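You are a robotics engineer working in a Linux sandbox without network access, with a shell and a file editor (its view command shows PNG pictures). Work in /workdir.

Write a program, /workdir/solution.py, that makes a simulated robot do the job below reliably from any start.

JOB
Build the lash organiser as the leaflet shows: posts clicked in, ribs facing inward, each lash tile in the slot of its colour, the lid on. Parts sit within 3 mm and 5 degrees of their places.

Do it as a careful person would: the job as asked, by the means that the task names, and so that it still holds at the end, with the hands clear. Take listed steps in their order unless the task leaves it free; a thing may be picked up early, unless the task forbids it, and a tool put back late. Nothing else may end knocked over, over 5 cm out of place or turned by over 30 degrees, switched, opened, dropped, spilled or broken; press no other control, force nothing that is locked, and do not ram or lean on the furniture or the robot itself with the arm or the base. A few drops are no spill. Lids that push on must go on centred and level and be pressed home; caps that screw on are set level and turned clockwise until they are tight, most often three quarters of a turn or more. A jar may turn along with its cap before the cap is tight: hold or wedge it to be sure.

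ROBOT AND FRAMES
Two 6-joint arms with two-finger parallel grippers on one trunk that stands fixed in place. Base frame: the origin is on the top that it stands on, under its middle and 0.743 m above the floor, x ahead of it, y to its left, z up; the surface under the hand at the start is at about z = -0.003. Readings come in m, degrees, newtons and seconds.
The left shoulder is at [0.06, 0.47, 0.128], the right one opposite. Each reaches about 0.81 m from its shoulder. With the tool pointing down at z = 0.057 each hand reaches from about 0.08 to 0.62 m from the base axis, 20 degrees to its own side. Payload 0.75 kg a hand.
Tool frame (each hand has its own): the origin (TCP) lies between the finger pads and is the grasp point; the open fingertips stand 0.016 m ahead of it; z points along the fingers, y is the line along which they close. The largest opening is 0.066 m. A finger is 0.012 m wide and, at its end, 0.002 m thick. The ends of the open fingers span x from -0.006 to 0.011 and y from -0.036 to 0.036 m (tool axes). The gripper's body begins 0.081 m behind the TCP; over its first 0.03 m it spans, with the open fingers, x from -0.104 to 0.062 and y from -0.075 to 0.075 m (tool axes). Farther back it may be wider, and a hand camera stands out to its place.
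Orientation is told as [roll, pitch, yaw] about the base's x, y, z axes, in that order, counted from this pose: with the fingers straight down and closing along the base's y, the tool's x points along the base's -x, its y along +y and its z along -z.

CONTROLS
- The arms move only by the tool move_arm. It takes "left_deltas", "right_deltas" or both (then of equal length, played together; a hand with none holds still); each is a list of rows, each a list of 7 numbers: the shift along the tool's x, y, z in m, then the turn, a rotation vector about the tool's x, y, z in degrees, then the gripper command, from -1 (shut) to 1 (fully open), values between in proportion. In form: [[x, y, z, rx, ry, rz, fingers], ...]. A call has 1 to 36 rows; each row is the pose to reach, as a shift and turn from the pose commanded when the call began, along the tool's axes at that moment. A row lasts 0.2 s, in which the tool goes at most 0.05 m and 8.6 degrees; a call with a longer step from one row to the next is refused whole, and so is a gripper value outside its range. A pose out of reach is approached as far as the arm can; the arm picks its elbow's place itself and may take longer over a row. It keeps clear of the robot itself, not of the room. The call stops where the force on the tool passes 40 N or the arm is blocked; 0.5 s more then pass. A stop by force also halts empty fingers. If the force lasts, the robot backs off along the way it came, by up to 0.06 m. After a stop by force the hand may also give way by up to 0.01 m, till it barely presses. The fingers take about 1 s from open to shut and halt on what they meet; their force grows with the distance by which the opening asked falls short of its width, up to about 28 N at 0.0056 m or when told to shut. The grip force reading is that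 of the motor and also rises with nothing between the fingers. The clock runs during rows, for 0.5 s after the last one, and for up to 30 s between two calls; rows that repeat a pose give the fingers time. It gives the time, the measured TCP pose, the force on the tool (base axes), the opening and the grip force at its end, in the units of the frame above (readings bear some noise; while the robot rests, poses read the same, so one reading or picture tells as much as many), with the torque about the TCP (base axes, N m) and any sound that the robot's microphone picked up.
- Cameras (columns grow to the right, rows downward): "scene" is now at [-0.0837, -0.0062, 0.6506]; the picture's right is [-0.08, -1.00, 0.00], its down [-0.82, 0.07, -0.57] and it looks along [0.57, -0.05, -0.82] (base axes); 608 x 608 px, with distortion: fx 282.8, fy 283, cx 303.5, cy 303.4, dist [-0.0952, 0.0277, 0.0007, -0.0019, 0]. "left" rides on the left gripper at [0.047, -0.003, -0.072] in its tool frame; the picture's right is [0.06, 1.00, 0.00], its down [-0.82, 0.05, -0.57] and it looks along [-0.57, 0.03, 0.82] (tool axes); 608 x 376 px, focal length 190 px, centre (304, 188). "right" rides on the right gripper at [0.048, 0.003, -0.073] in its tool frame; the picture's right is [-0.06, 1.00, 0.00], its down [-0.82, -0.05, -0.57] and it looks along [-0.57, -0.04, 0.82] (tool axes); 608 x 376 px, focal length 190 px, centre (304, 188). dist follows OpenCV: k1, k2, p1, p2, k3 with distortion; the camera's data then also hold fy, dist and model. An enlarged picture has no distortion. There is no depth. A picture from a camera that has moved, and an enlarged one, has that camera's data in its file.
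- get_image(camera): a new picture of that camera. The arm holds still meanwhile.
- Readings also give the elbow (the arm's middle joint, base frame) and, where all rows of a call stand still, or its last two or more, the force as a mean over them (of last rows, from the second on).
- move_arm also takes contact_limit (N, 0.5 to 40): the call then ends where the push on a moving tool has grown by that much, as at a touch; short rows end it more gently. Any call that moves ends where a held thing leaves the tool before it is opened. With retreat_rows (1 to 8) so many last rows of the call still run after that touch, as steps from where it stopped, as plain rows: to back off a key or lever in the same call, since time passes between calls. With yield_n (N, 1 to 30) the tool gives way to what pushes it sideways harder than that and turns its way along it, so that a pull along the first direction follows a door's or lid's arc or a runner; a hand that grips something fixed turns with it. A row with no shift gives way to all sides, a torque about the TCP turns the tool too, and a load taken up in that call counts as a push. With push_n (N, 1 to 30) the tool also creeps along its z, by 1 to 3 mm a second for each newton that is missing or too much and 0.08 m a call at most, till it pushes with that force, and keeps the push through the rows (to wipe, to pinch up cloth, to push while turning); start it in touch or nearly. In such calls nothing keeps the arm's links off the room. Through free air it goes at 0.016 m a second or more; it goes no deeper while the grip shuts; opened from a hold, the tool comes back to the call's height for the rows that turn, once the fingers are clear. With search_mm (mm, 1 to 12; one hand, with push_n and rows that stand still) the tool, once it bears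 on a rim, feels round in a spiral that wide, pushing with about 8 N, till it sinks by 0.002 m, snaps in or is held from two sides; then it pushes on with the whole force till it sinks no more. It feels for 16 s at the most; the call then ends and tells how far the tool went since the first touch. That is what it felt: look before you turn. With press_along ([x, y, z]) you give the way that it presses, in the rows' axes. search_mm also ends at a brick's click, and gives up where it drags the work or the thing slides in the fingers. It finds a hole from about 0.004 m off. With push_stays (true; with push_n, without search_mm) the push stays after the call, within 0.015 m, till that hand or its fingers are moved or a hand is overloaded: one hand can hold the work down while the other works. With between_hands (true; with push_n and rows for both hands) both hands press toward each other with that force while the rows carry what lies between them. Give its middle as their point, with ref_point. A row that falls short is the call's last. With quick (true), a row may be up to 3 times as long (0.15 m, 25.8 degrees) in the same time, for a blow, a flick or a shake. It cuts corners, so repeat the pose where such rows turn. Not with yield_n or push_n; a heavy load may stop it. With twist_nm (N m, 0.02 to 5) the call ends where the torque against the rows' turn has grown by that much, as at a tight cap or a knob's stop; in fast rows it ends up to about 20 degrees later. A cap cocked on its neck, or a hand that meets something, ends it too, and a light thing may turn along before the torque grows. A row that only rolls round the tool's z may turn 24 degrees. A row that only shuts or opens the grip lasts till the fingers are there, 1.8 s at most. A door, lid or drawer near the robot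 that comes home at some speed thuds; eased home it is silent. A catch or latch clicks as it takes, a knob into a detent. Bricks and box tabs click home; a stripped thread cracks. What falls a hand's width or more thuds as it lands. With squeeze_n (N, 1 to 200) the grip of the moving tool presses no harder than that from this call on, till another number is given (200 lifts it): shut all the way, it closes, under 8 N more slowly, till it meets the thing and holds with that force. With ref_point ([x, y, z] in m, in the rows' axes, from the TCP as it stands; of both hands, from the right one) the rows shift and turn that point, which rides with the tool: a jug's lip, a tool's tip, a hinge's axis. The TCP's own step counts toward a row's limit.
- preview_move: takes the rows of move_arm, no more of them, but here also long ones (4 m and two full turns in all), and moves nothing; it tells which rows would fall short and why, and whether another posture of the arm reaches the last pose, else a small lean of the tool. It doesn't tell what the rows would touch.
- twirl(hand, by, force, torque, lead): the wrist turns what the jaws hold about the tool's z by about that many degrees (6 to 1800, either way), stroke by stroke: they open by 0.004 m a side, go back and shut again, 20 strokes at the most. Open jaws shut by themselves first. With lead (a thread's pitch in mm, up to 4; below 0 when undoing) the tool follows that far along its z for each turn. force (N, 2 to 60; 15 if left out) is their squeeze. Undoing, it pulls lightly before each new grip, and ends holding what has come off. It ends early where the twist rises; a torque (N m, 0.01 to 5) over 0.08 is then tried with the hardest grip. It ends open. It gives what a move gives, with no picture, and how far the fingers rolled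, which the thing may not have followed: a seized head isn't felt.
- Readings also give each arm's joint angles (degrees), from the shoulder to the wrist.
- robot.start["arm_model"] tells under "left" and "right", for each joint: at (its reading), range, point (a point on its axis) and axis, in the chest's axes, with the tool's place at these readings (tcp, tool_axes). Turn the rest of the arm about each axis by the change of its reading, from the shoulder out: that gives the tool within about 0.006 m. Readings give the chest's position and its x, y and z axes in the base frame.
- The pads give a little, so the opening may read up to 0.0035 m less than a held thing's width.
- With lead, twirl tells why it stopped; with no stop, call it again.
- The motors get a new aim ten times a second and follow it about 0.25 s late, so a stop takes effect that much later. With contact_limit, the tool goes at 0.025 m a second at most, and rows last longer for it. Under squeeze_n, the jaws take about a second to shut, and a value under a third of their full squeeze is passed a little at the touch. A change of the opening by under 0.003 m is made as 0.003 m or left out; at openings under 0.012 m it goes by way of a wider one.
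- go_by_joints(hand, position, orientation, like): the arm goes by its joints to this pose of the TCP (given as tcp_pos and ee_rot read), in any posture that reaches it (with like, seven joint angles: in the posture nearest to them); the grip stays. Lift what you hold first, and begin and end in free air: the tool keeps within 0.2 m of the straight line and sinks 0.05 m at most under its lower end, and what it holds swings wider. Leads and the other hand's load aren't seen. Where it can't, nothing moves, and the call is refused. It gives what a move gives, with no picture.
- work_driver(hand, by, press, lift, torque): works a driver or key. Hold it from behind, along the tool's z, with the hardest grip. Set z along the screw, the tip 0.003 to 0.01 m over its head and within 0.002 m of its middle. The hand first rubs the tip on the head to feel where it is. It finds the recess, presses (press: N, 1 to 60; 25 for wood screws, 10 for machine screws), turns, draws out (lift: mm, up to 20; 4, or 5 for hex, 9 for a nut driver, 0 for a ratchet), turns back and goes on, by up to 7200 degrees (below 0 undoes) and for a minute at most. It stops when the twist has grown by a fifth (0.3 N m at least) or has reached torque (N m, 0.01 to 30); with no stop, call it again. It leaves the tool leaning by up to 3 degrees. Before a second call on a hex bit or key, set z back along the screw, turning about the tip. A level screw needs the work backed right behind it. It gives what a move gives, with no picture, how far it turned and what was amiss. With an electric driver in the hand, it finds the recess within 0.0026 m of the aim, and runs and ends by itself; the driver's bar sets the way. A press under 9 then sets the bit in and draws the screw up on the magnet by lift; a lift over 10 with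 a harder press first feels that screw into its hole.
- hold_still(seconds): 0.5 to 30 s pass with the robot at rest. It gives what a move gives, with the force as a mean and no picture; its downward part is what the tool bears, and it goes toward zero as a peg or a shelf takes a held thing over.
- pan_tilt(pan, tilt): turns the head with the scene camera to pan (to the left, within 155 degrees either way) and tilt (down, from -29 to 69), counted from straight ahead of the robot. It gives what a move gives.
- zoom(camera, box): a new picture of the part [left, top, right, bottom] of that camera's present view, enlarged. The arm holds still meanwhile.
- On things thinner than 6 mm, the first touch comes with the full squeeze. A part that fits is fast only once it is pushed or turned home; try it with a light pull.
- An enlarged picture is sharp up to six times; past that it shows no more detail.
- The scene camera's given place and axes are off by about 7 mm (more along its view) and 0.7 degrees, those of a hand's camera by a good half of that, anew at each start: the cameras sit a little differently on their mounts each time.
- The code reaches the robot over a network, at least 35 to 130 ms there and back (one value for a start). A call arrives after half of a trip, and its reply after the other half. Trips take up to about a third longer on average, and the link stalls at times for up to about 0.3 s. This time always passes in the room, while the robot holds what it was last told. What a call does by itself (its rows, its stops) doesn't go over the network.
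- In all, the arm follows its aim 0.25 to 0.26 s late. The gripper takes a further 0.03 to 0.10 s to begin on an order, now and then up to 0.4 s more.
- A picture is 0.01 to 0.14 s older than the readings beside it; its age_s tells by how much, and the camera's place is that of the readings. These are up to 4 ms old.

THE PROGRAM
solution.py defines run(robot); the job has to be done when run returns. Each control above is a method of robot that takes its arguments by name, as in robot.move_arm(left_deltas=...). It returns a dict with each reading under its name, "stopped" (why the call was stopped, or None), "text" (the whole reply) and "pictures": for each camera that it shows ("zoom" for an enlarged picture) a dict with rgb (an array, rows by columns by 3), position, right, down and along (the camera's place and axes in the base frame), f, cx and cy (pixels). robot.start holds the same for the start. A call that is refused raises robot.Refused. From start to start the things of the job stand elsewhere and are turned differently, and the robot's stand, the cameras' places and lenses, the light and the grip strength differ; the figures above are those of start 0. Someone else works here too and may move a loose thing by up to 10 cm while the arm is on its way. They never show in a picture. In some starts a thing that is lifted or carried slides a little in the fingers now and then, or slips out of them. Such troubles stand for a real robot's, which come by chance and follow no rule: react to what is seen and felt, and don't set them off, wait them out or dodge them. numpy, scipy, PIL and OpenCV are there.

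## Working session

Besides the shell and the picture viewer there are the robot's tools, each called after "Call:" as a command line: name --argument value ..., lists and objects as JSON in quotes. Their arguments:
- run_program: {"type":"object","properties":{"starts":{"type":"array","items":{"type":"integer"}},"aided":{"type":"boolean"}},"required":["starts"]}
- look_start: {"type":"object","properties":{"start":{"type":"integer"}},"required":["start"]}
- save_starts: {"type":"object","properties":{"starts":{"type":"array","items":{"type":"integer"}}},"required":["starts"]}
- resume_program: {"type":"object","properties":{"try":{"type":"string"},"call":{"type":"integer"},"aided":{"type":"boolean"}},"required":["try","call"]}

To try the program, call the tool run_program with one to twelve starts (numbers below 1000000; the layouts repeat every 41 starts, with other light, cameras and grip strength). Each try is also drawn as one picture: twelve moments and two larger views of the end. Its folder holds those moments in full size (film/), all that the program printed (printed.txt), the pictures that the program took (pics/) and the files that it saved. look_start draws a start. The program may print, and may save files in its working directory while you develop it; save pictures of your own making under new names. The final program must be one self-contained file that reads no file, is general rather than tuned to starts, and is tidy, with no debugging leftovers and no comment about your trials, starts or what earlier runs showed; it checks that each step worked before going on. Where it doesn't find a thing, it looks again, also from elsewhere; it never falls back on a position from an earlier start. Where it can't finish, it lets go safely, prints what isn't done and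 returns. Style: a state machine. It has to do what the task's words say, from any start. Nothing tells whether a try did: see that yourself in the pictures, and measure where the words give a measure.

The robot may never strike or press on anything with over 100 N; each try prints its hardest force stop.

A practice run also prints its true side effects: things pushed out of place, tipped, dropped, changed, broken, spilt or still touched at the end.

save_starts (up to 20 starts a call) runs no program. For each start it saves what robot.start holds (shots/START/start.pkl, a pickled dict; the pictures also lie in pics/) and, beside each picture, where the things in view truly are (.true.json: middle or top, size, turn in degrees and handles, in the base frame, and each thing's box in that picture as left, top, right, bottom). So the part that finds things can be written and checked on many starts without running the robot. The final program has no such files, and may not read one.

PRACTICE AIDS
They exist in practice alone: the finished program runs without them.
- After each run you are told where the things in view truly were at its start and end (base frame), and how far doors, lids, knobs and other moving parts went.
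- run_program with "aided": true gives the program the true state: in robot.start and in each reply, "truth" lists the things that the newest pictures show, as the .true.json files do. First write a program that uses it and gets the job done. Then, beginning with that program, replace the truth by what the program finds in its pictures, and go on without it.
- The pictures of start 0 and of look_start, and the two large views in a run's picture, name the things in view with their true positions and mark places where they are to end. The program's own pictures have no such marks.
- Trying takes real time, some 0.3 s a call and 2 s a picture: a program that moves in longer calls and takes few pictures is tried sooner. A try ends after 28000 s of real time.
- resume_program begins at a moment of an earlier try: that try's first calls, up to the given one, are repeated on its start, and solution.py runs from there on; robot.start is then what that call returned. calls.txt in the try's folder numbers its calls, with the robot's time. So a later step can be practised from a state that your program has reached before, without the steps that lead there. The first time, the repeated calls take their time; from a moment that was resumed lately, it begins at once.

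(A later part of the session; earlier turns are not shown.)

```bash
cd /workdir && cat src/10_shapes* src/40_parts*
```

```text
# ---------------------------------------------------------------- solid models (mm)

COLOURS = ["white", "yellow", "orange", "red", "pink", "purple", "blue", "teal", "green"]

# What each material looks like against the table's grey:
# hue and its half width (degrees), least and most saturation, least and most brightness.
LOOKS = {
    "nothing": (0, 180, -1, 2, -1, 9), "robot": (0, 180, -1, 2, -1, 9),
    "finger": (0, 180, -1, 0.4, -1, 0.6), "tray": (0, 180, -1, 0.4, -1, 0.62),
    "marble": (0, 180, -1, 0.2, 0.5, 9), "glass": (0, 180, -1, 0.45, -1, 9),
    "gold": (38, 20, 0.42, 2, -1, 9), "panel": (316, 48, 0.06, 0.6, 0.15, 9),
    "white": (0, 180, -1, 0.2, 0.45, 9), "yellow": (52, 12, 0.4, 2, 0.15, 9),
    "orange": (24, 11, 0.4, 2, 0.15, 9), "red": (356, 14, 0.5, 2, 0.12, 9),
    "pink": (330, 20, 0.15, 0.6, 0.2, 9), "purple": (268, 22, 0.3, 2, 0.12, 9),
    "blue": (221, 17, 0.35, 2, 0.12, 9), "teal": (187, 18, 0.35, 2, 0.12, 9),
    "green": (122, 30, 0.3, 2, 0.12, 9),
}
MATERIALS = list(LOOKS)
NOTHING, ROBOT, FINGER, GLASS, GOLD = map(MATERIALS.index, ("nothing", "robot", "finger", "glass", "gold"))


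def box(material, x, y, z):
    return material, list(itertools.product(x, y, z))


def tapered(material, *levels):
    """A convex solid through rectangles (x range, y range, z)."""
    return material, [p for x, y, z in levels for p in itertools.product(x, y, [z])]


def span(half, middle=0.0):
    return middle - half, middle + half


def moved(solids, x=0.0, y=0.0, z=0.0, yaw=0.0):
    return [(material, apply(shift(x, y, z) @ turn(z=yaw), corners)) for material, corners in solids]


def fourfold(solid):
    return [moved([solid], yaw=k * np.pi / 2)[0] for k in range(4)]


class Shape:
    """A union of convex solids, with points strung along their edges."""

    FACES, STEP = 14, 0.7 * MM

    def __init__(self, solids, roughness=0.35):
        self.roughness = roughness * MM
        self.material = np.array([MATERIALS.index(material) for material, _ in solids])
        self.corners = [np.array(corners, float) * MM for _, corners in solids]
        self.bounds = np.array([list(itertools.product(*zip(c.min(0), c.max(0)))) for c in self.corners])
        self.planes = np.tile([0.0, 0.0, 0.0, -1.0], (len(solids), self.FACES, 1))
        edges, made_of = [], []
        for planes, corners, (material, _) in zip(self.planes, self.corners, solids):
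            faces = np.unique(np.round(ConvexHull(corners).equations, 7), axis=0)[:self.FACES]
            planes[:len(faces)] = faces
            on = np.abs(corners @ faces[:, :3].T + faces[:, 3]) < 1e-6
            edges += [corners[[i, j]] for i, j in itertools.combinations(range(len(corners)), 2)
                      if (on[i] & on[j]).sum() >= 2]
            made_of += [material] * (len(edges) - len(made_of))
        edges = np.array(edges)
        self.outline = np.vstack([np.linspace(a, b, 2 + int(norm(b - a) / (5 * MM))) for a, b in edges])
        self.centre, self.half = (edges.max((0, 1)) + edges.min((0, 1))) / 2, np.ptp(edges, axis=(0, 1)) / 2
        starts, ways = edges[:, 0], edges[:, 1] - edges[:, 0]
        pieces = np.maximum((norm(ways) / self.STEP).astype(int), 1) * ~np.isin(made_of, ("marble", "robot"))
        edge = np.repeat(np.arange(len(pieces)), pieces)
        self.steps = ways[edge] / pieces[edge, None]
        self.points = starts[edge] + self.steps * (np.concatenate([np.arange(n) for n in pieces]) + 0.5)[:, None]
        self.glassy = np.array(made_of)[edge] == "glass"

    def distance(self, points):
        """Rough least distance of the points from the shape, up to 2 cm; negative if one is inside."""
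        points = points[np.all(np.abs(points - self.centre) < self.half + 0.02, axis=1)]
        faces = self.planes.reshape(-1, 4)
        heights = (points @ faces[:, :3].T + faces[:, 3]).reshape(len(points), *self.planes.shape[:2])
        return heights.max(2).min(initial=0.02)


def separation(ones, others):
    """Rough distance, up to 2 cm, between two sets of solids (pose and shape)."""
    least = 0.02
    for (A, one), (B, other) in itertools.product(ones, others):
        T = inverse(A) @ B
        if np.all(np.abs(apply(T, other.centre) - one.centre) < one.half + np.abs(T[:3, :3]) @ other.half + 0.02):
            least = min(least, one.distance(apply(T, other.outline)), other.distance(apply(inverse(T), one.outline)))
    return least


def socket(material):
    return fourfold(tapered(material, ((4.5, 8.5), span(8.5), 0), ((4.5, 8.5), span(8.5), 7.5),
                            ((5.45, 8.5), span(8.5), 10)))


def panel(half_length):
    return [box("panel", span(half_length), span(2), (11, 42)), box("panel", span(half_length - 5.5), span(2), (0, 12))]


def rib(start, end):
    return tapered("panel", ((start, end), (0, 6.5), 0.01), ((start, end), (0, 6.5), 39.5),
                   ((start + 1.45, end - 1.45), (0, 6.5), 42))


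def finger(side):
    """The origin is on the pad, level with the tool's."""
    return [tapered("finger", ((-1.7, 8.2), (-0.08 * side, 1.85 * side), 16),
                    ((-26.2, 21.9), (6.84 * side, 31.8 * side), -52)),
            box("robot", (4, 26), (6.5 * side, 27 * side), (-59, -39)),
            box("robot", (-29, 19), (7.5 * side, 31 * side), (-81, -52))]


CORNERS = [(102, 50), (-102, 50), (-102, -50), (102, -50)]
TRAY = [box("tray", span(139), span(126), (-6, 0))] + [
    box("tray", x, y, (-6, 5)) for side in (-1, 1)
    for x, y in ((span(2, 137 * side), span(126)), (span(139), span(2, 124 * side)))]

FOOT = Shape([box("marble", span(122), (-83, 67), (-16, 0))]
             + [solid for corner in CORNERS for solid in moved(socket("gold"), *corner)]
             + [box(colour, span(8.3, 20 * k - 80), (-65.8, -61.2), (-1, 0.1))
                for k, colour in enumerate(COLOURS) if colour != "white"])
POST = Shape(fourfold(tapered("gold", ((2.57, 9), (2.57, 9), 0), ((2.57, 9), (2.57, 9), 55.1),
                              ((3.9, 8.3), (3.9, 8.3), 58)))
             + [tapered("gold", (span(2.75), span(2.75), -9), (span(4), span(4), -7.3), (span(4), span(4), 58))])
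SIDE = Shape(panel(97.4) + [rib(max(x + 3.1, -91), min(x + 16.9, 91)) for x in range(-100, 100, 20)])
END = Shape(panel(45.4))
TILES = {colour + " tile": Shape([box(colour, span(47), span(2.55), (0, 64))]) for colour in COLOURS}
LID = Shape([box("gold", span(19.5), span(6.5), (20.5, 35.5)), box("robot", span(5), span(5), (12, 20.5)),
             box("glass", span(115), span(63), (0, 12))], roughness=0.45)
TILE_TRAY = Shape(TRAY + [box("tray", span(8.5, -81), span(8.5, y), (0, 10)) for y in (-84, -28, 28, 84)]
                  + [box("tray", span(2, x), span(118), (0, 8)) for x in (-3, 99)]
                  + [box("tray", span(5, x), span(118), (0, 12)) for x in (18, 78)], roughness=2)
PANEL_TRAY = Shape(TRAY + [box("tray", span(9, x + 2.5), span(71), (0, 10)) for x in (-23, -67)]
                   + [box("tray", span(6, -107), span(30, y), (0, 10)) for y in (-58, 58)], roughness=2)
GRIPPER = Shape([box("robot", (-30, 30), span(75), (-125, -81)), box("robot", (25, 64), span(24), (-112, -70)),
                 box("robot", (-104, -25), span(26), (-140, -88)), box("robot", span(36), span(38), (-230, -120))])
FOREARM = Shape([box("robot", span(52), span(52), (-40, 345))])
SURROUNDINGS = Shape([box("robot", (-200, 35), span(35), (-20, 700)), box("robot", span(55), span(55), (-20, 15)),
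                      box("robot", (590, 900), span(700), (-20, 300))]
                     + [box("robot", x, span(half, y), (-20, top)) for y in (-470, 470)
                        for x, half, top in (((-140, 165), 105, 12), ((-120, 135), 75, 170))])
FINGERS = {side: Shape(finger(side)) for side in (-1, 1)}


def hand_at(T, opening):
    """The solids of a gripper with its tool at this pose."""
    return [(T, GRIPPER)] + [(T @ shift(y=side * opening / 2), FINGERS[side]) for side in (-1, 1)]


# ---------------------------------------------------------------- frames and what is known of them

class Frame:
    """A pose that hangs on a parent; with a shape it is a body."""

    def __init__(self, T, parent=None, shape=None, name=""):
        self.T, self.parent, self.shape, self.name = T, parent, shape, name

    @property
    def world(self):
        return self.T if self.parent is None else self.parent.world @ self.T

    def lose(self):
        """Takes it off its parent: its pose is then only where it was last seen."""
        self.T, self.parent = self.world, None

    def hangs_on(self, *frames):
        return self in frames or self.parent is not None and self.parent.hangs_on(*frames)


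class Belief:
    """The joint covariance of the frames' errors, each a small twist in its own axes."""

    def __init__(self, doubts=()):
        self.slots, self.covariance = {}, np.zeros((0, 0))
        for frame, doubt in doubts:
            self.doubt(frame, doubt)

    def doubt(self, frame, covariance, keep=1.0):
        """Adds to the frame's covariance, keeping that share of its error so far."""
        if frame not in self.slots:
            self.slots[frame] = slice(len(self.covariance), len(self.covariance) + 6)
            self.covariance = np.pad(self.covariance, (0, 6))
        slot = self.slots[frame]
        self.covariance[slot] *= keep
        self.covariance[:, slot] *= keep
        self.covariance[slot, slot] += covariance
        return frame

    def place(self, frame, T, parent, covariance):
        """Gives the frame a new pose and forgets the old one."""
        frame.T, frame.parent = T, parent
        self.doubt(frame, covariance, keep=0.0)

    def motion(self, frame):
        """The frame's twist in the base's axes for each error."""
        motion = np.zeros((6, len(self.covariance)))
        while frame is not None:
            if frame in self.slots:
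                motion[:, self.slots[frame]] = adjoint(frame.world)
            frame = frame.parent
        return motion

    def rehang(self, frame, parent):
        """Hangs the frame on another parent where it is."""
        change = np.eye(len(self.covariance))
        change[self.slots[frame]] = adjoint(inverse(frame.world)) @ (self.motion(frame) - self.motion(parent))
        self.covariance = change @ self.covariance @ change.T
        frame.T, frame.parent = inverse(parent.world) @ frame.world, parent


# ---------------------------------------------------------------- the parts and their seats

PADS = np.array([3, 0, 12]) * MM


@dataclass(eq=False)
class Grip:
    T: np.ndarray  # the tool's pose in the part's frame
    width: float
    cost: float


def grips(width, points, tilts, turns=2, roll=0, shallow=0):
    """Grips with the pads at the points (mm), leaning by the tilts (degrees, each with its cost)."""
    return [Grip(shift(*np.array(point) * MM) @ turn(x=roll * DEG) @ turn(z=2 * np.pi * k / turns) @ DOWNWARD
                 @ turn(y=tilt * DEG) @ shift(*-PADS - shallow * MM * UP), width * MM, 0.3 * number + cost + shallow / 8)
            for number, point in enumerate(points) for tilt, cost in tilts.items() for k in range(turns)]


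def around(*middles):
    return {middle + lean: abs(lean) / 40 for middle in middles for lean in (0, -22, 22, -45, 45)}


def plate_spares(thickness, half_length, height):
    """Grips for a plate that lies flat, or stands on an end or on its head."""
    x = min(half_length - 14, 50)
    return (grips(height, [(x, -3, height / 2), (-x, -3, height / 2)], around(0), roll=90)
            + grips(height, [(x, 3, height / 2), (-x, 3, height / 2)], around(0), roll=-90)
            + grips(thickness, [(side * x, max(thickness / 2 - 2.5, 0), z) for side in (-1, 1) for z in (11, height - 11)],
                    around(0, 90, 180, 270)))


@dataclass(eq=False)
class Kind:
    hand: str          # the hand on its side of the table
    turns: int         # ways in which it fits its seat
    grips: list        # grips with which it can be put in
    spares: list       # grips from which it has to change hands
    corner: tuple      # the point of it that enters first
    entry: float       # height over the seat at which that point enters
    lift: float        # lift that takes it clear of its neighbours
    presses: tuple     # forces with which it is pushed home, one after the other
    middle: tuple      # middle of its coloured bulk
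    half: tuple        # half the size of that bulk
    flips: tuple       # axes of the half turns about that middle after which it looks much the same


def mm(*values):
    return np.array(values) * MM


POST_TILTS = {-52: 0, -60: 0.5, -44: 0.4, -37: 0.6, -28: 0.3, -18: 0.6, 30: 1.6, 45: 2}
PLATE_TILTS = {-20: 0, -10: 0.2, -30: 0.3, 0: 0.5, -38: 1, 12: 1.2, 25: 1.5}
KINDS = {
    "post": Kind("left", 4, grips(18, [(0, 0, z) for z in (42, 33, 49, 25)], POST_TILTS, 4),
                 [grip for shallow in (0, 8) for grip in
                  grips(18, [(0, 0, z) for z in (14, 24, 46)], around(-90, 90), 4, shallow=shallow)],
                 corner=mm(0, 0, -9), entry=9 * MM, lift=50 * MM, presses=(32, 37),
                 middle=mm(0, 0, 29), half=mm(9, 9, 30), flips=(0,)),
    "side panel": Kind("right", 1, grips(8.5, [(x, 2.25, 24) for x in (10, -10)], PLATE_TILTS), plate_spares(8.5, 97, 42),
                       corner=mm(97.4, 0, 11), entry=57 * MM, lift=60 * MM, presses=(9, 18),
                       middle=mm(0, 2.25, 21), half=mm(97, 4, 21), flips=(0, 1, 2)),
    "end panel": Kind("right", 2, grips(4, [(x, 0, 27) for x in (0, 8, -8, 16, -16)], PLATE_TILTS), plate_spares(4, 45, 42),
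                      corner=mm(45.4, 0, 11), entry=57 * MM, lift=60 * MM, presses=(9, 18),
                      middle=mm(0, 0, 21), half=mm(45, 2, 21), flips=(0,)),
    "tile": Kind("left", 2, grips(5, [(x, 0, 50) for x in (0, 8, -8)], PLATE_TILTS), plate_spares(5, 47, 64),
                 corner=mm(47, 0, 0), entry=42 * MM, lift=78 * MM, presses=(9, 18),
                 middle=mm(0, 0, 54), half=mm(47, 2.5, 10), flips=(0,)),
    "lid": Kind("right", 2, grips(14, [(0, 0, 26)], PLATE_TILTS), [],
                corner=mm(112, 0, 0), entry=9 * MM, lift=60 * MM, presses=(14, 26),
                middle=mm(0, 0, 28), half=mm(19.5, 6.5, 7.5), flips=()),
}
KINDS["white tile"] = replace(KINDS["tile"], middle=mm(0, 0, 32), half=mm(47, 2.5, 32), flips=())


def kind_of(name):
    return KINDS.get(name, KINDS["tile"])


class Part(Frame):
    def __init__(self, name, shape):
        super().__init__(np.eye(4), None, shape, name)
        self.kind = kind_of(name)
        self.material = MATERIALS[shape.material[0]]
        self.strayed, self.taken_from = name == "post", []

    def lookalikes(self, T):
        """That pose, and those that could be mistaken for it."""
        return [T] + [T @ pivoted(self.kind.middle, turn(*np.pi * np.eye(3)[axis])) for axis in self.kind.flips]


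class Seat:
    """A place on the foot for a part of that name."""

    def __init__(self, name, x, y, z, yaw=0):
        self.name, self.T, self.part = name, shift(x * MM, y * MM, z * MM) @ turn(z=yaw * DEG), None

    def ways(self, part):
        """The poses on the foot in which the part fits."""
        return [self.T @ turn(z=2 * np.pi * k / part.kind.turns) for k in range(part.kind.turns)]

    def miss(self, part, foot):
        """The part's shift and turn from this seat."""
        misses = [untwist(inverse(foot.world @ way) @ part.world) for way in self.ways(part)]
        return min(misses, key=lambda miss: norm(miss[3:]))

    def has(self, part, foot, gap=2.5 * MM):
        """Whether the part is in this seat, at most that far from its floor."""
        return np.all(np.abs(self.miss(part, foot)) < [3 * MM, 3 * MM, gap, 4 * DEG, 3 * DEG, 3 * DEG])


def leaflet():
    """All seats, in the order in which the leaflet fills them."""
    return ([Seat("post", x, y, 10) for x, y in CORNERS]
            + [Seat("side panel", 0, 50, 0, 180), Seat("side panel", 0, -50, 0)]
            + [Seat("end panel", x, 0, 0, 90) for x in (-102, 102)]
            + [Seat(colour + " tile", 20 * k - 80, 0, 0, 90) for k, colour in enumerate(COLOURS)]
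            + [Seat("lid", 0, 0, 59)])


def marks(material, weight, xs, ys, z):
    return [(material, weight / len(xs) / len(ys), x, y, z) for x in xs for y in ys]


TRAY_MARKS = (marks("tray", 1, (-128, -60, 0, 128), (-115, 115), 6) + marks("tray", 0.5, (-128, -40), (-60, 0, 60), 6)
              + marks("tray", -0.5, (-100, 0, 100), (-138, 138), 6) + marks("tray", -0.5, (-150, 150), (-90, 0, 90), 6))
FOOT_MARKS = ([mark for x, y in CORNERS for mark in marks("gold", 1, span(6, x), span(6, y), 24)
               + marks("gold", -1, span(20, x), span(20, y), 16)]
              + [(colour, 0.3, 20 * k - 80, -63.5, 16) for k, colour in enumerate(COLOURS)]
              + marks("marble", 0.5, (-70, 0, 70), (-40, 40), 16))
LYING_POST = shift(-24.5 * MM, 0, 9 * MM) @ turn(y=np.pi / 2)

# The ways in which a post rests: marks to find it by, and the poses that these may stand for.
POST_RESTS = [(marks("gold", 1, (-26, -13, 0, 13, 26), (-6, 6), 12) + marks("gold", -0.4, (-20, 0, 20), (-19, 19), 12)
               + marks("gold", -0.2, (-43, 43), (0,), 12), [LYING_POST, turn(z=np.pi) @ LYING_POST]),
              ([mark for z in (18, 34, 50, 66) for mark in marks("gold", 1, (-6, 6), (-6, 6), z)],
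               [shift(z=11 * MM) @ turn(z=yaw) for yaw in (0, 0.52, 1.05)])]
```

```bash
cd /workdir && cat src/50_bench*; cat exp/wrap.py; cat build.py; cat sm; cat lg; cat exp/st.py
```

```text
# ---------------------------------------------------------------- the bench

def region_points(region, z=0.0):
    return np.array(list(itertools.product(*region, [z])))


def table_grey(picture):
    """The colour that the bare table has in this camera."""
    view = View(picture, Frame(camera_pose(picture)), 1.0)
    pixels = view.project(region_points((np.arange(0.08, 0.5, 0.01), np.arange(-0.4, 0.4, 0.01))))
    colours = view.sample(pixels[view.inside(pixels)][None])[0]
    colours = colours[np.ptp(colours, axis=1) < 0.35 * colours.max(1)]
    grey = np.median(colours[colours.max(1) > 0.7 * np.percentile(colours.max(1), 92)], axis=0)
    return grey.mean() * (grey / grey.mean()) ** 0.7


class Bench:
    """Where everything is believed to be, and the looks that keep that up to date."""

    def __init__(self, robot):
        self.robot, self.belief = robot, Belief()
        self.lenses = robot.start["pictures"]
        self.greys = {name: table_grey(picture) for name, picture in self.lenses.items()}
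        self.arms = {name: Arm(robot, name, self.belief) for name in ("left", "right")}
        self.arms["left"].twin, self.arms["right"].twin = self.arms["right"], self.arms["left"]
        self.cameras = {"scene": self.belief.doubt(Frame(camera_pose(self.lenses["scene"])), spread([5, 5, 9], 0.6)),
                        **{name: arm.camera for name, arm in self.arms.items()}}
        self.table = self.belief.doubt(Frame(shift(z=-5 * MM)), spread([0, 0, 4], 0))
        self.foot = Frame(np.eye(4), None, FOOT, "foot")
        self.trays = {"left": Frame(np.eye(4), None, TILE_TRAY, "tile tray"),
                      "right": Frame(np.eye(4), None, PANEL_TRAY, "panel tray")}
        self.seats = leaflet()
        shapes = {"post": POST, "side panel": SIDE, "end panel": END, "lid": LID, **TILES}
        self.parts = [Part(seat.name, shapes[seat.name]) for seat in self.seats]

    @property
    def level(self):
        return self.table.T[2, 3]

    def things(self, *left_out):
        """The things whose place is known."""
        return [thing for thing in (self.foot, *self.trays.values(), *self.parts)
                if thing.hangs_on(self.table, *(arm.tool for arm in self.arms.values())) and thing not in left_out]

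    def bodies(self):
        return self.things() + [body for arm in self.arms.values() for body in arm.bodies]

    def loose(self, name):
        return [part for part in self.parts if part.name == name and part.parent in (self.table, *self.trays.values())]

    def view(self, name, points=None):
        """A new picture from that camera, enlarged to show the points."""
        if points is None:
            picture = self.robot.get_image(camera=name)["pictures"][name]
        else:
            lens = self.lenses[name]
            size = np.array(lens["rgb"].shape[1::-1])
            local = apply(inverse(self.cameras[name].world), points)
            flat = np.clip(local[:, :2] / np.maximum(local[:, 2:], 0.01), -1.6, 1.6)
            k1, k2 = lens.get("dist", (0, 0))[:2]
            squared = norm(flat)[:, None] ** 2
            pixels = lens["f"] * flat * (1 + k1 * squared + k2 * squared ** 2) + [lens["cx"], lens["cy"]]
            half = size * np.clip((np.ptp(pixels, axis=0) / size).max() * 1.12, 1 / 6, 1) / 2
            middle = np.clip((pixels.min(0) + pixels.max(0)) / 2, half, size - half)
            corners = np.rint(np.r_[middle - half, middle + half]).astype(int).tolist()
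            picture = self.robot.zoom(camera=name, box=corners)["pictures"]["zoom"]
        if name in self.arms:
            self.arms[name].note(camera_pose(picture) @ inverse(self.arms[name].mount))
        return View(picture, self.cameras[name], self.greys[name])

    def views(self, points):
        return [self.view(name, points) for name in self.cameras]

    def confirm(self, views, *wanted, starts=80, least=0.45):
        """Updates the belief from the views, if they show the wanted things about where they should be."""
        for thing in self.things(*self.trays.values()):
            self.belief.doubt(thing, spread([0.15, 0.15, 0], [0, 0, 0.05]) if thing is self.foot else spread(0.1, 0.1))
        fit = Fit(views, self.bodies(), self.things(), self.belief, starts)
        if all(fit.support(thing) > least for thing in wanted) and (wanted or fit.support() > least):
            fit.accept()
            return True
        fit.undo()
        return False

    def mistaken(self, views, part):
        """Whether the views show the part another way round; if so, the belief is put right."""
        poses, supports = part.lookalikes(part.T), []
        doubt = about(part.kind.middle, spread([0.7, 0.7, 4] if part.name == "post" else 1.5, 1))
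        for part.T in poses:
            supports.append(Fit(views, self.bodies(), [part], Belief([(part, doubt)]), 30).support())
        part.T = poses[0]
        if max(supports) > supports[0]:
            self.belief.place(part, poses[np.argmax(supports)], part.parent, doubt)
        return max(supports) > supports[0]

    def locate(self, thing, views, poses, doubt):
        """Puts the thing on the table at whichever of the poses the views bear out best, if any."""
        thing.parent, results = self.table, []
        for T in poses:
            thing.T = inverse(self.table.T) @ T
            tracked = [other for other in self.things() if other.hangs_on(thing)]
            fit = Fit(views, self.bodies(), tracked, Belief([(thing, doubt)]), 100)
            if len(views) == 1 or self.clearance([(thing.world, thing.shape)], thing) > -6 * MM:
                results.append((fit.support(), fit.score, thing.T))
        support, _, T = max(results, key=lambda result: result[0] ** 2 * result[1], default=(0, 0, None))
        if support > 0.5:
            self.belief.place(thing, T, self.table, doubt)
        else:
            thing.parent = None
        return thing.parent is not None

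    def locate_level(self, thing, view, poses, height):
        """Like locate, for a thing that stands level at that height over the table."""
        if not self.locate(thing, [view], [T @ shift(z=height) for T in poses], spread([5, 5, 8], [0.6, 0.6, 3])):
            return False
        place = view.on_level(view.project(thing.world[:3, 3]), self.level + height)[0]
        self.belief.place(thing, shift(*place[:2], height) @ turn(z=yaw_of(thing.T)), self.table,
                          spread([10, 10, 0.2], [0.02, 0.02, 2]))
        if not self.confirm([view], thing, starts=10):
            thing.parent = None
        return thing.parent is not None

    def find_foot(self):
        self.foot.parent = None
        for camera in self.cameras:
            view = self.view(camera, region_points(((0.06, 0.58), (-0.32, 0.24))))
            for T in likely_places(view, FOOT_MARKS, ((0.11, 0.5), (-0.24, 0.16)), self.level, self.things(), count=3):
                near = self.view(camera, apply(T, FOOT.outline))
                if self.locate_level(self.foot, near, [T, T @ turn(z=np.pi)], 16 * MM):
                    return
        raise Setback("the foot is not in sight")

    def find_tray(self, name):
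        tray, side = self.trays[name], self.arms[name].side
        for camera in ("scene", name):
            view = self.view(camera, region_points(((0.08, 0.62), span(0.3, 0.3 * side))))
            places = likely_places(view, TRAY_MARKS, ((0.2, 0.5), span(0.2, 0.3 * side)), self.level, count=2)
            places = [shift(*T[:3, 3]) @ turn(z=wrap(yaw_of(T), np.pi / 2)) for T in places]
            if self.locate_level(tray, view, places, 6 * MM):
                return
        raise Setback(f"the {tray.name} is not in sight")

    def take_stock(self, name):
        """Sees which parts stand in that tray's holders."""
        tray = self.trays[name]
        view = self.view("scene", apply(tray.world, region_points((span(0.14), span(0.13)), 30 * MM)))
        if name == "left":
            parts = [part for part in self.parts if part.name in TILES]
            holders = [shift(48 * MM, 24 * MM * k) for k in range(-4, 5)]
            top = region_points((np.linspace(-0.04, 0.04, 9), [0]), 62 * MM)
            pixels = np.array([view.project(apply(tray.world @ T, top)) for T in holders])
            match = np.array([view.sample(pixels, view.mask(colour)).mean(1) for colour in COLOURS])
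            holders = [holders[k] for k in linear_sum_assignment(-match)[1]]
        else:
            parts = [part for part in self.parts if part.kind.hand == "right"]
            holders = [shift(x * MM, y * MM) @ turn(z=-np.pi / 2)
                       for x, y in ((-67, 0), (-23, 0), (-107, 58), (-107, -58), (69, 0))]
        for part, T in zip(parts, holders):
            self.belief.place(part, T, tray, spread([1, 0.7, 0.4], [0.1 if part.name == "lid" else 1, 0.1, 0.4]))
        fit = Fit([view], self.bodies(), self.things(), self.belief)
        fit.accept()
        for part in parts:
            if fit.support(part) < 0.3:
                part.lose()

    def find_posts(self):
        """Finds the posts that lie or stand in and around the tile tray."""
        region = (-0.06, 0.36), (0.04, 0.46)
        view = self.view("scene", region_points(region, 20 * MM))
        for post in [part for part in self.parts if part.name == "post" and part.parent is None]:
            poses = [T @ rest for signs, rests in POST_RESTS
                     for T in likely_places(view, signs, region, self.level, self.things(), count=2) for rest in rests]
            if not self.locate(post, [view], poses, about(POST.centre, spread(4, 6))):
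                return

    def hunt(self, part, spot):
        """Looks with all cameras, from afar and then closer, for a part that may lie anyhow near that spot."""
        steps = np.arange(-0.15, 0.15, 6 * MM)
        places = np.stack(np.meshgrid(spot[0] + steps, spot[1] + steps, self.level + np.arange(3, 110, 6) * MM), axis=3)
        places, last_seen, found = places.reshape(len(steps), -1, 3), part.T, []
        points = places[::7, ::7].reshape(-1, 3)
        for _ in range(2):
            part.T, part.parent = last_seen, None
            views = self.views(points)
            self.confirm(views)
            clues = [Clues(view, part.material, self.bodies()) for view in views]
            poses = [alike for T in likely_poses(clues, part.kind.half, places, tumbles=part.name != "lid")
                     for alike in part.lookalikes(T @ shift(*-part.kind.middle))]
            poses += [T @ shift(x * MM) for T in part.taken_from for x in (0, -12, 12)] + found + [last_seen]
            if self.locate(part, views, poses, about(part.kind.middle, spread(5, 7))):
                found = [part.world]
            points = apply((found or poses)[0], 1.8 * part.shape.outline - 0.8 * part.shape.centre)
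        part.strayed = True
        if part.parent is None or not self.confirm(views, part):
            part.T, part.parent = last_seen, None
        return part.parent is not None

    def learn_mount(self, arm, views):
        """Finds from the fingers' outlines how the camera sits on the hand."""
        fit = Fit(views, arm.bodies, arm.fingers.values(), self.belief, 200)
        if fit.support() > 0.5:
            fit.accept()
        else:
            fit.undo()

    def obstacles(self, *left_out):
        return [(thing.world, thing.shape) for thing in self.things(*left_out)] + [(np.eye(4), SURROUNDINGS)]

    def clearance(self, solids, *left_out):
        """The least distance of the solids (pose and shape) from the table and the things on it."""
        lowest = min(apply(T, shape.outline)[:, 2].min() for T, shape in solids) - self.level
        return min(lowest, separation(solids, self.obstacles(*left_out)))




# ================================================================ DEV WRAPPER
import pickle, time, os, sys, traceback, io
np.set_printoptions(precision=2,suppress=True,linewidth=200)
DEV=dict(n=0,log=[],fits=[],t0=time.time(),truth=None,out=None)
def P(*a):
    if DEV['out'] is None: DEV['out']=open('dev.txt','w')
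    print(f"[{DEV['n']}]",*a,file=DEV['out'],flush=True)
def md(v): return np.r_[v[:3]/MM,v[3:]/DEG]
class LogRobot:
    def __init__(s,r): s.r=r; s.start=r.start; s.Refused=r.Refused
    def __getattr__(s,n):
        def f(**k):
            try: r=getattr(s.r,n)(**k)
            except s.r.Refused as e: P('REFUSED',n,e); raise
            DEV['n']+=1
            q={a:b for a,b in r.items() if a!='pictures'}; q['pictures']={c:{a:b for a,b in p.items() if a!='rgb'} for c,p in r.get('pictures',{}).items()}
            DEV['log'].append((n,k,q))
            if r.get('stopped'): P('STOPPED',r['stopped'])
            for l in r['text'].split('\n'):
                if any(w in l for w in ('sound','click','thud','heard','microph')): P('SOUND',l)
            return r
        return f
def overlay(fit,k):
    e=fit.edges[k]; im=np.clip(e.view.colour*160,0,255).astype(np.uint8)[...,::-1].copy()
    o=sum(len(x.pixels) for x in fit.edges[:k])
    for b in set(e.owner):
        B=e.bodies[b]; m=np.flatnonzero(e.owner==b)
        for p,ok in zip(e.view.project(apply(B.world,B.shape.points[e.index[m]])),fit.borne_out[o+m]):
            cv2.circle(im,tuple(np.rint(np.clip(p,-999,9999)*8).astype(int)),6,(0,255,0) if ok else (255,0,255),-1,cv2.LINE_AA,3)
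    return im
def savefit(fit,tag):
    ims=[overlay(fit,k) for k in range(len(fit.edges))]; H=max(i.shape[0] for i in ims)
    small=[i for i in ims if i.shape[0]<400]
    if len(small)==2 and len(ims)==3: ims=[cv2.resize(np.vstack(small),(492,608),interpolation=cv2.INTER_AREA)]+[i for i in ims if i.shape[0]>400]
    cv2.imwrite(f"fit_{DEV['n']:04d}_{tag}.jpg",np.hstack([np.pad(i,((0,H-i.shape[0]),(0,0),(0,0))) for i in ims]),[1,85])
    cnt={}
    for e in fit.edges:
        for b in e.owner: cnt[e.bodies[b]]=cnt.get(e.bodies[b],0)+1
    job=DEV.get('job'); key=[b for b in cnt if b is job.part or b is job.bench.foot or (cnt[b]>40 and fit.support(b)<0.45)]
    P('  fit',tag,'sup %.2f sur %.1f n %d'%(fit.support(),fit.surprise,len(fit.noise)),' '.join('%s%s:%.2f/%d'%('*'*(b is job.part),b.name,fit.support(b),cnt[b]) for b in key))
_acc,_undo=Fit.accept,Fit.undo
Fit.accept=lambda s:(savefit(s,'ok'),_acc(s))[1]
Fit.undo=lambda s:(savefit(s,'no'),_undo(s))[1]
def spy(cls,name,after):
    f=getattr(cls,name)
    def g(s,*a,**k):
        n=DEV['n']; r=f(s,*a,**k); after(s,a,r,DEV['n']-n); return r
    g.__name__=name; setattr(cls,name,g)
def held_miss():
    j=DEV['job']
    if j.part is None or j.part.parent is None or j.bench.foot.parent is None: return ''
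    if j.arm.held: return md(j.seat.miss(j.part,j.bench.foot))
    return (apply(j.arm.tool.world,PADS)-apply(j.part.world@j.grip.T,PADS))/MM if j.grip is not None else ''
spy(Arm,'poise',lambda s,a,r,n:P('  poise calls',n,'above %.1f'%(r/MM),held_miss()))
spy(Arm,'dip',lambda s,a,r,n:P('  dip',held_miss(),'F',s.force))
spy(Arm,'press',lambda s,a,r,n:P('  press',r,'calls',n,held_miss(),'F',[x[2][s.name+'_force'] for x in DEV['log'][-n-1:] if 'time' in x[2]]))
spy(Arm,'grip',lambda s,a,r,n:a[0]==0 and P('  grip %.1f'%(s.opening/MM),held_miss()))
spy(Job,'see_held',lambda s,a,r,n:P('  seen',held_miss(),'inhand',md(untwist(shift(*-PADS)@s.part.T@s.grip.T@shift(*PADS))),'open %.1f'%(s.arm.opening/MM)))
def named():
    d={k:v for k,v in globals().items() if isinstance(v,Shape)}; d.update(TILES); d.update({'F%d'%k:v for k,v in FINGERS.items()}); d.update({'K'+k:v for k,v in KINDS.items()})
    d.update({'C'+c.__name__:c for c in (Grip,Frame,Part,Seat,Arm,Bench,Belief,Job,View)}); d['robot']=DEV['robot']; return d
def dump(job,f):
    ids={id(v):k for k,v in named().items()}
    class Pk(pickle.Pickler):
        def persistent_id(s,o):
            if isinstance(o,np.ndarray) and o.dtype==np.uint8: return 'rgb%d'%o.shape[0]
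            return ids.get(id(o))
    with open(f,'wb') as h: Pk(h).dump(job)
def load(f):
    d=named()
    class Up(pickle.Unpickler):
        def persistent_load(s,k): return np.zeros((int(k[3:]),608,3),np.uint8) if k.startswith('rgb') else d[k]
    return Up(open(f,'rb')).load()
def gs(g): return f"pads {apply(g.T,PADS)/MM} tilt {np.arctan2(g.T[2,0],-g.T[2,2])/DEG:.0f}"
class Halt(BaseException): pass
def dev_step(s,state):
    b=s.bench; done=sum(x.part is not None for x in b.seats)
    extra=''
    if state.__name__=='choose':
        dump(s,f"state_{DEV['n']:04d}.pkl"); extra=f"done {done} foot {b.foot.world[:3,3]/MM} {yaw_of(b.foot.world)/DEG:.1f} t={time.time()-DEV['t0']:.0f} cpu={time.process_time():.0f}"
        if done>=OPT.get('until',99): P('choose',extra); raise Halt
    if state.__name__=='pick': extra=f"{s.part.name} at {s.part.world[:3,3]/MM} axis {s.part.world[:3,2]} {s.arm.name} {gs(s.grip)} open {s.opening/MM:.0f} q {np.round(s.arm.angles(s.part.world@s.grip.T)/DEG)}"
    if state.__name__=='carry' and s.handovers: extra='after handover '+gs(s.grip)
    P(state.__name__,extra)
    if state.__name__==OPT.get('halt'): raise Halt
    if DEV['n']>OPT.get('calls',3000): raise Halt
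    try: return state()
    except Exception as e: P('SETBACK',repr(e)); raise
Job.step=dev_step
spy(Job,'settle',lambda s,a,r,n:P('  settled',a[0].name,md(a[1].miss(a[0],s.bench.foot))))
spy(Bench,'mistaken',lambda s,a,r,n:r and P('  FLIPPED'))
def truly(part):
    key={'post':'corner post','side panel':'ribbed side panel','lid':'organiser lid'}.get(part.name,part.name.replace(' tile',' lash tile'))
    T=[t for x in DEV['log'][-6:] for t in (x[2].get('truth') or []) if isinstance(t,dict) and t.get('name')==key]
    return {str((t['centre'],t['yaw'],t['tilt'])) for t in T}
spy(Bench,'hunt',lambda s,a,r,n:P('  HUNT',a[0].name,r,np.round(a[1],2),apply(a[0].world,a[0].shape.centre)/MM,'up',a[0].world[2,:3],truly(a[0])))
_views=Bench.views
def views_dump(s,points):
    v=_views(s,points); f=sys._getframe(1)
    if f.f_code.co_name=='hunt' and DEV.setdefault('dumps',0)<14: DEV['dumps']+=1; dump((DEV['job'],f.f_locals['part'],f.f_locals['spot'],v),f"hunt_{DEV['n']:04d}.pkl")
    return v
Bench.views=views_dump
def let_fall(arm):
    P('  INJECT drop',arm.held.name,apply(arm.held.world,arm.held.shape.centre)/MM); arm.grip(arm.opening+8*MM); arm.grip(1e-9); arm.asked=0
def due(arm,kind):
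    j=DEV['job']; k=sum(x.part is not None for x in j.bench.seats); d=DEV.setdefault('drops',dict((int(e.split('@')[0]),e.split('@')[1]) for e in OPT.get('drop','').split(',') if e))
    if arm.held is not None and d.get(k,' ')[0]==kind: return float(d.pop(k)[1:])
_rise,_follow=Arm.rise,Arm.follow
def rise(s,height,way=UP):
    h=sys._getframe(1).f_code.co_name=='pick' and due(s,'L')
    if h: _rise(s,h*MM,way); let_fall(s); height=max(height-h*MM,MM)
    return _rise(s,height,way)
def follow(s,path):
    f=sys._getframe(1).f_code.co_name=='sweep' and due(s,'C')
    if f: _follow(s,path[:max(int(f/100*len(path)),1)]); let_fall(s); return False
    return _follow(s,path)
Arm.rise,Arm.follow=rise,follow
def run(robot):
    r=DEV['robot']=LogRobot(robot); pickle.dump(robot.start,open('start.pkl','wb'))
    OPT.update(min(OPT.get('per',[])+[(None,{})],key=lambda p:0.012 if p[0] is None else norm(np.array(robot.start['left_tcp_pos']+robot.start['right_tcp_pos'])-p[0]))[1])
    if OPT.get('ndrop'):
        g=np.random.default_rng(int(robot.start['pictures']['scene']['rgb'].sum())); OPT['drop']=','.join(f"{k}@"+(f"L{g.integers(20,50)}" if g.random()<0.3 else f"C{g.integers(10,101)}") for k in g.choice(np.arange(OPT.get('dropfrom',0),18),OPT['ndrop'],replace=False)); P(OPT['drop'])
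    try:
        if OPT.get('state') and robot.start['time']>1:
            job=DEV['job']=load(OPT['state']); job.run(job.choose)
        else:
            job=DEV['job']=Job(r)
            if OPT.get('first'): b=job.bench; k=OPT['first']; b.seats.insert(0,b.seats.pop(k)); b.seats[0].T[2,3]+=0.0; job.drags=99
            job.run()
    except Halt: pass
    except Exception: P(traceback.format_exc()); print(traceback.format_exc()[-600:])
    pickle.dump(DEV['log'],open('log.pkl','wb'))
    b=DEV['job'].bench; print('seated',sum(x.part is not None for x in b.seats),'calls',DEV['n'],'real %.0f'%(time.time()-DEV['t0']))
import sys,glob,pickle
# build.py [final] key=value ... N:key=value (for layout N only)
s=''.join(open(f).read() for f in sorted(glob.glob('/workdir/src/*.py')))
if 'final' not in sys.argv:
    opt={}; per={}
    for a in sys.argv[1:]:
        k,v=a.split('=',1); v=int(v) if v.isdigit() else v
        if ':' in k: per.setdefault(k.split(':')[0],{})[k.split(':')[1]]=v
        else: opt[k]=v
    st=lambda n:pickle.load(open(f'/workdir/shots/{n}/start.pkl','rb'))
    opt['per']=[(list(st(n)['left_tcp_pos'])+list(st(n)['right_tcp_pos']),o) for n,o in per.items()]
    s+=f'\nOPT={opt!r}\n'+open('/workdir/exp/wrap.py').read()
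open('/workdir/solution.py','w').write(s); compile(s,'solution.py','exec'); print(len(s.split('\n')),'lines')
#!/bin/bash
# sm RUNPREFIX: one line of events per run
for d in /workdir/runs/$1_*; do echo -n "$(basename $d): "; grep -E 'SETBACK|STOPPED|back_out|Traceback|REFUSED|hand_over|drag|finish|set_down|INJECT|HUNT|FLIPPED' $d/dev.txt | sed -E "s/SETBACK Setback//; s/STOPPED stopped in row [0-9]+ //; s/; the commanded.*//; s/hand_over/H/; s/back_out/B/; s/drag/D/; s/ *INJECT drop ([a-z ]+) \[.*/DROP \1/; s/ *HUNT [a-z ]+ True.*/found/; s/ *HUNT [a-z ]+ False.*/-/; s/ *FLIPPED/FLIP/; s/\] /]/; s/ +$//" | grep -v 'stopped on its way' | tr '\n' ' '; echo; done
#!/bin/bash
# lg run from to [pattern to drop]
awk -v a=${2:-0} -v b=${3:-99999} '{n=substr($1,2)+0; if(n>=a&&n<=b)print}' /workdir/runs/$1/dev.txt | grep -Ev "${4:-^$}" | sed -E 's/ +/ /g; s/([0-9]\.[0-9])[0-9]+/\1/g; s/\[ /[/g' | cut -c1-${W:-170}
# helper: job=state(run,n)
exec(open('/workdir/exp/dev.py').read()); OPT={}
exec(open('/workdir/exp/wrap.py').read())
DEV['out']=sys.stdout
def state(run,n):
    class R: Refused=KeyError; start=pickle.load(open(f'/workdir/runs/{run}/start.pkl','rb'))
    DEV['robot']=R; DEV['job']=load(f'/workdir/runs/{run}/state_{n:04d}.pkl'); return DEV['job']
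```

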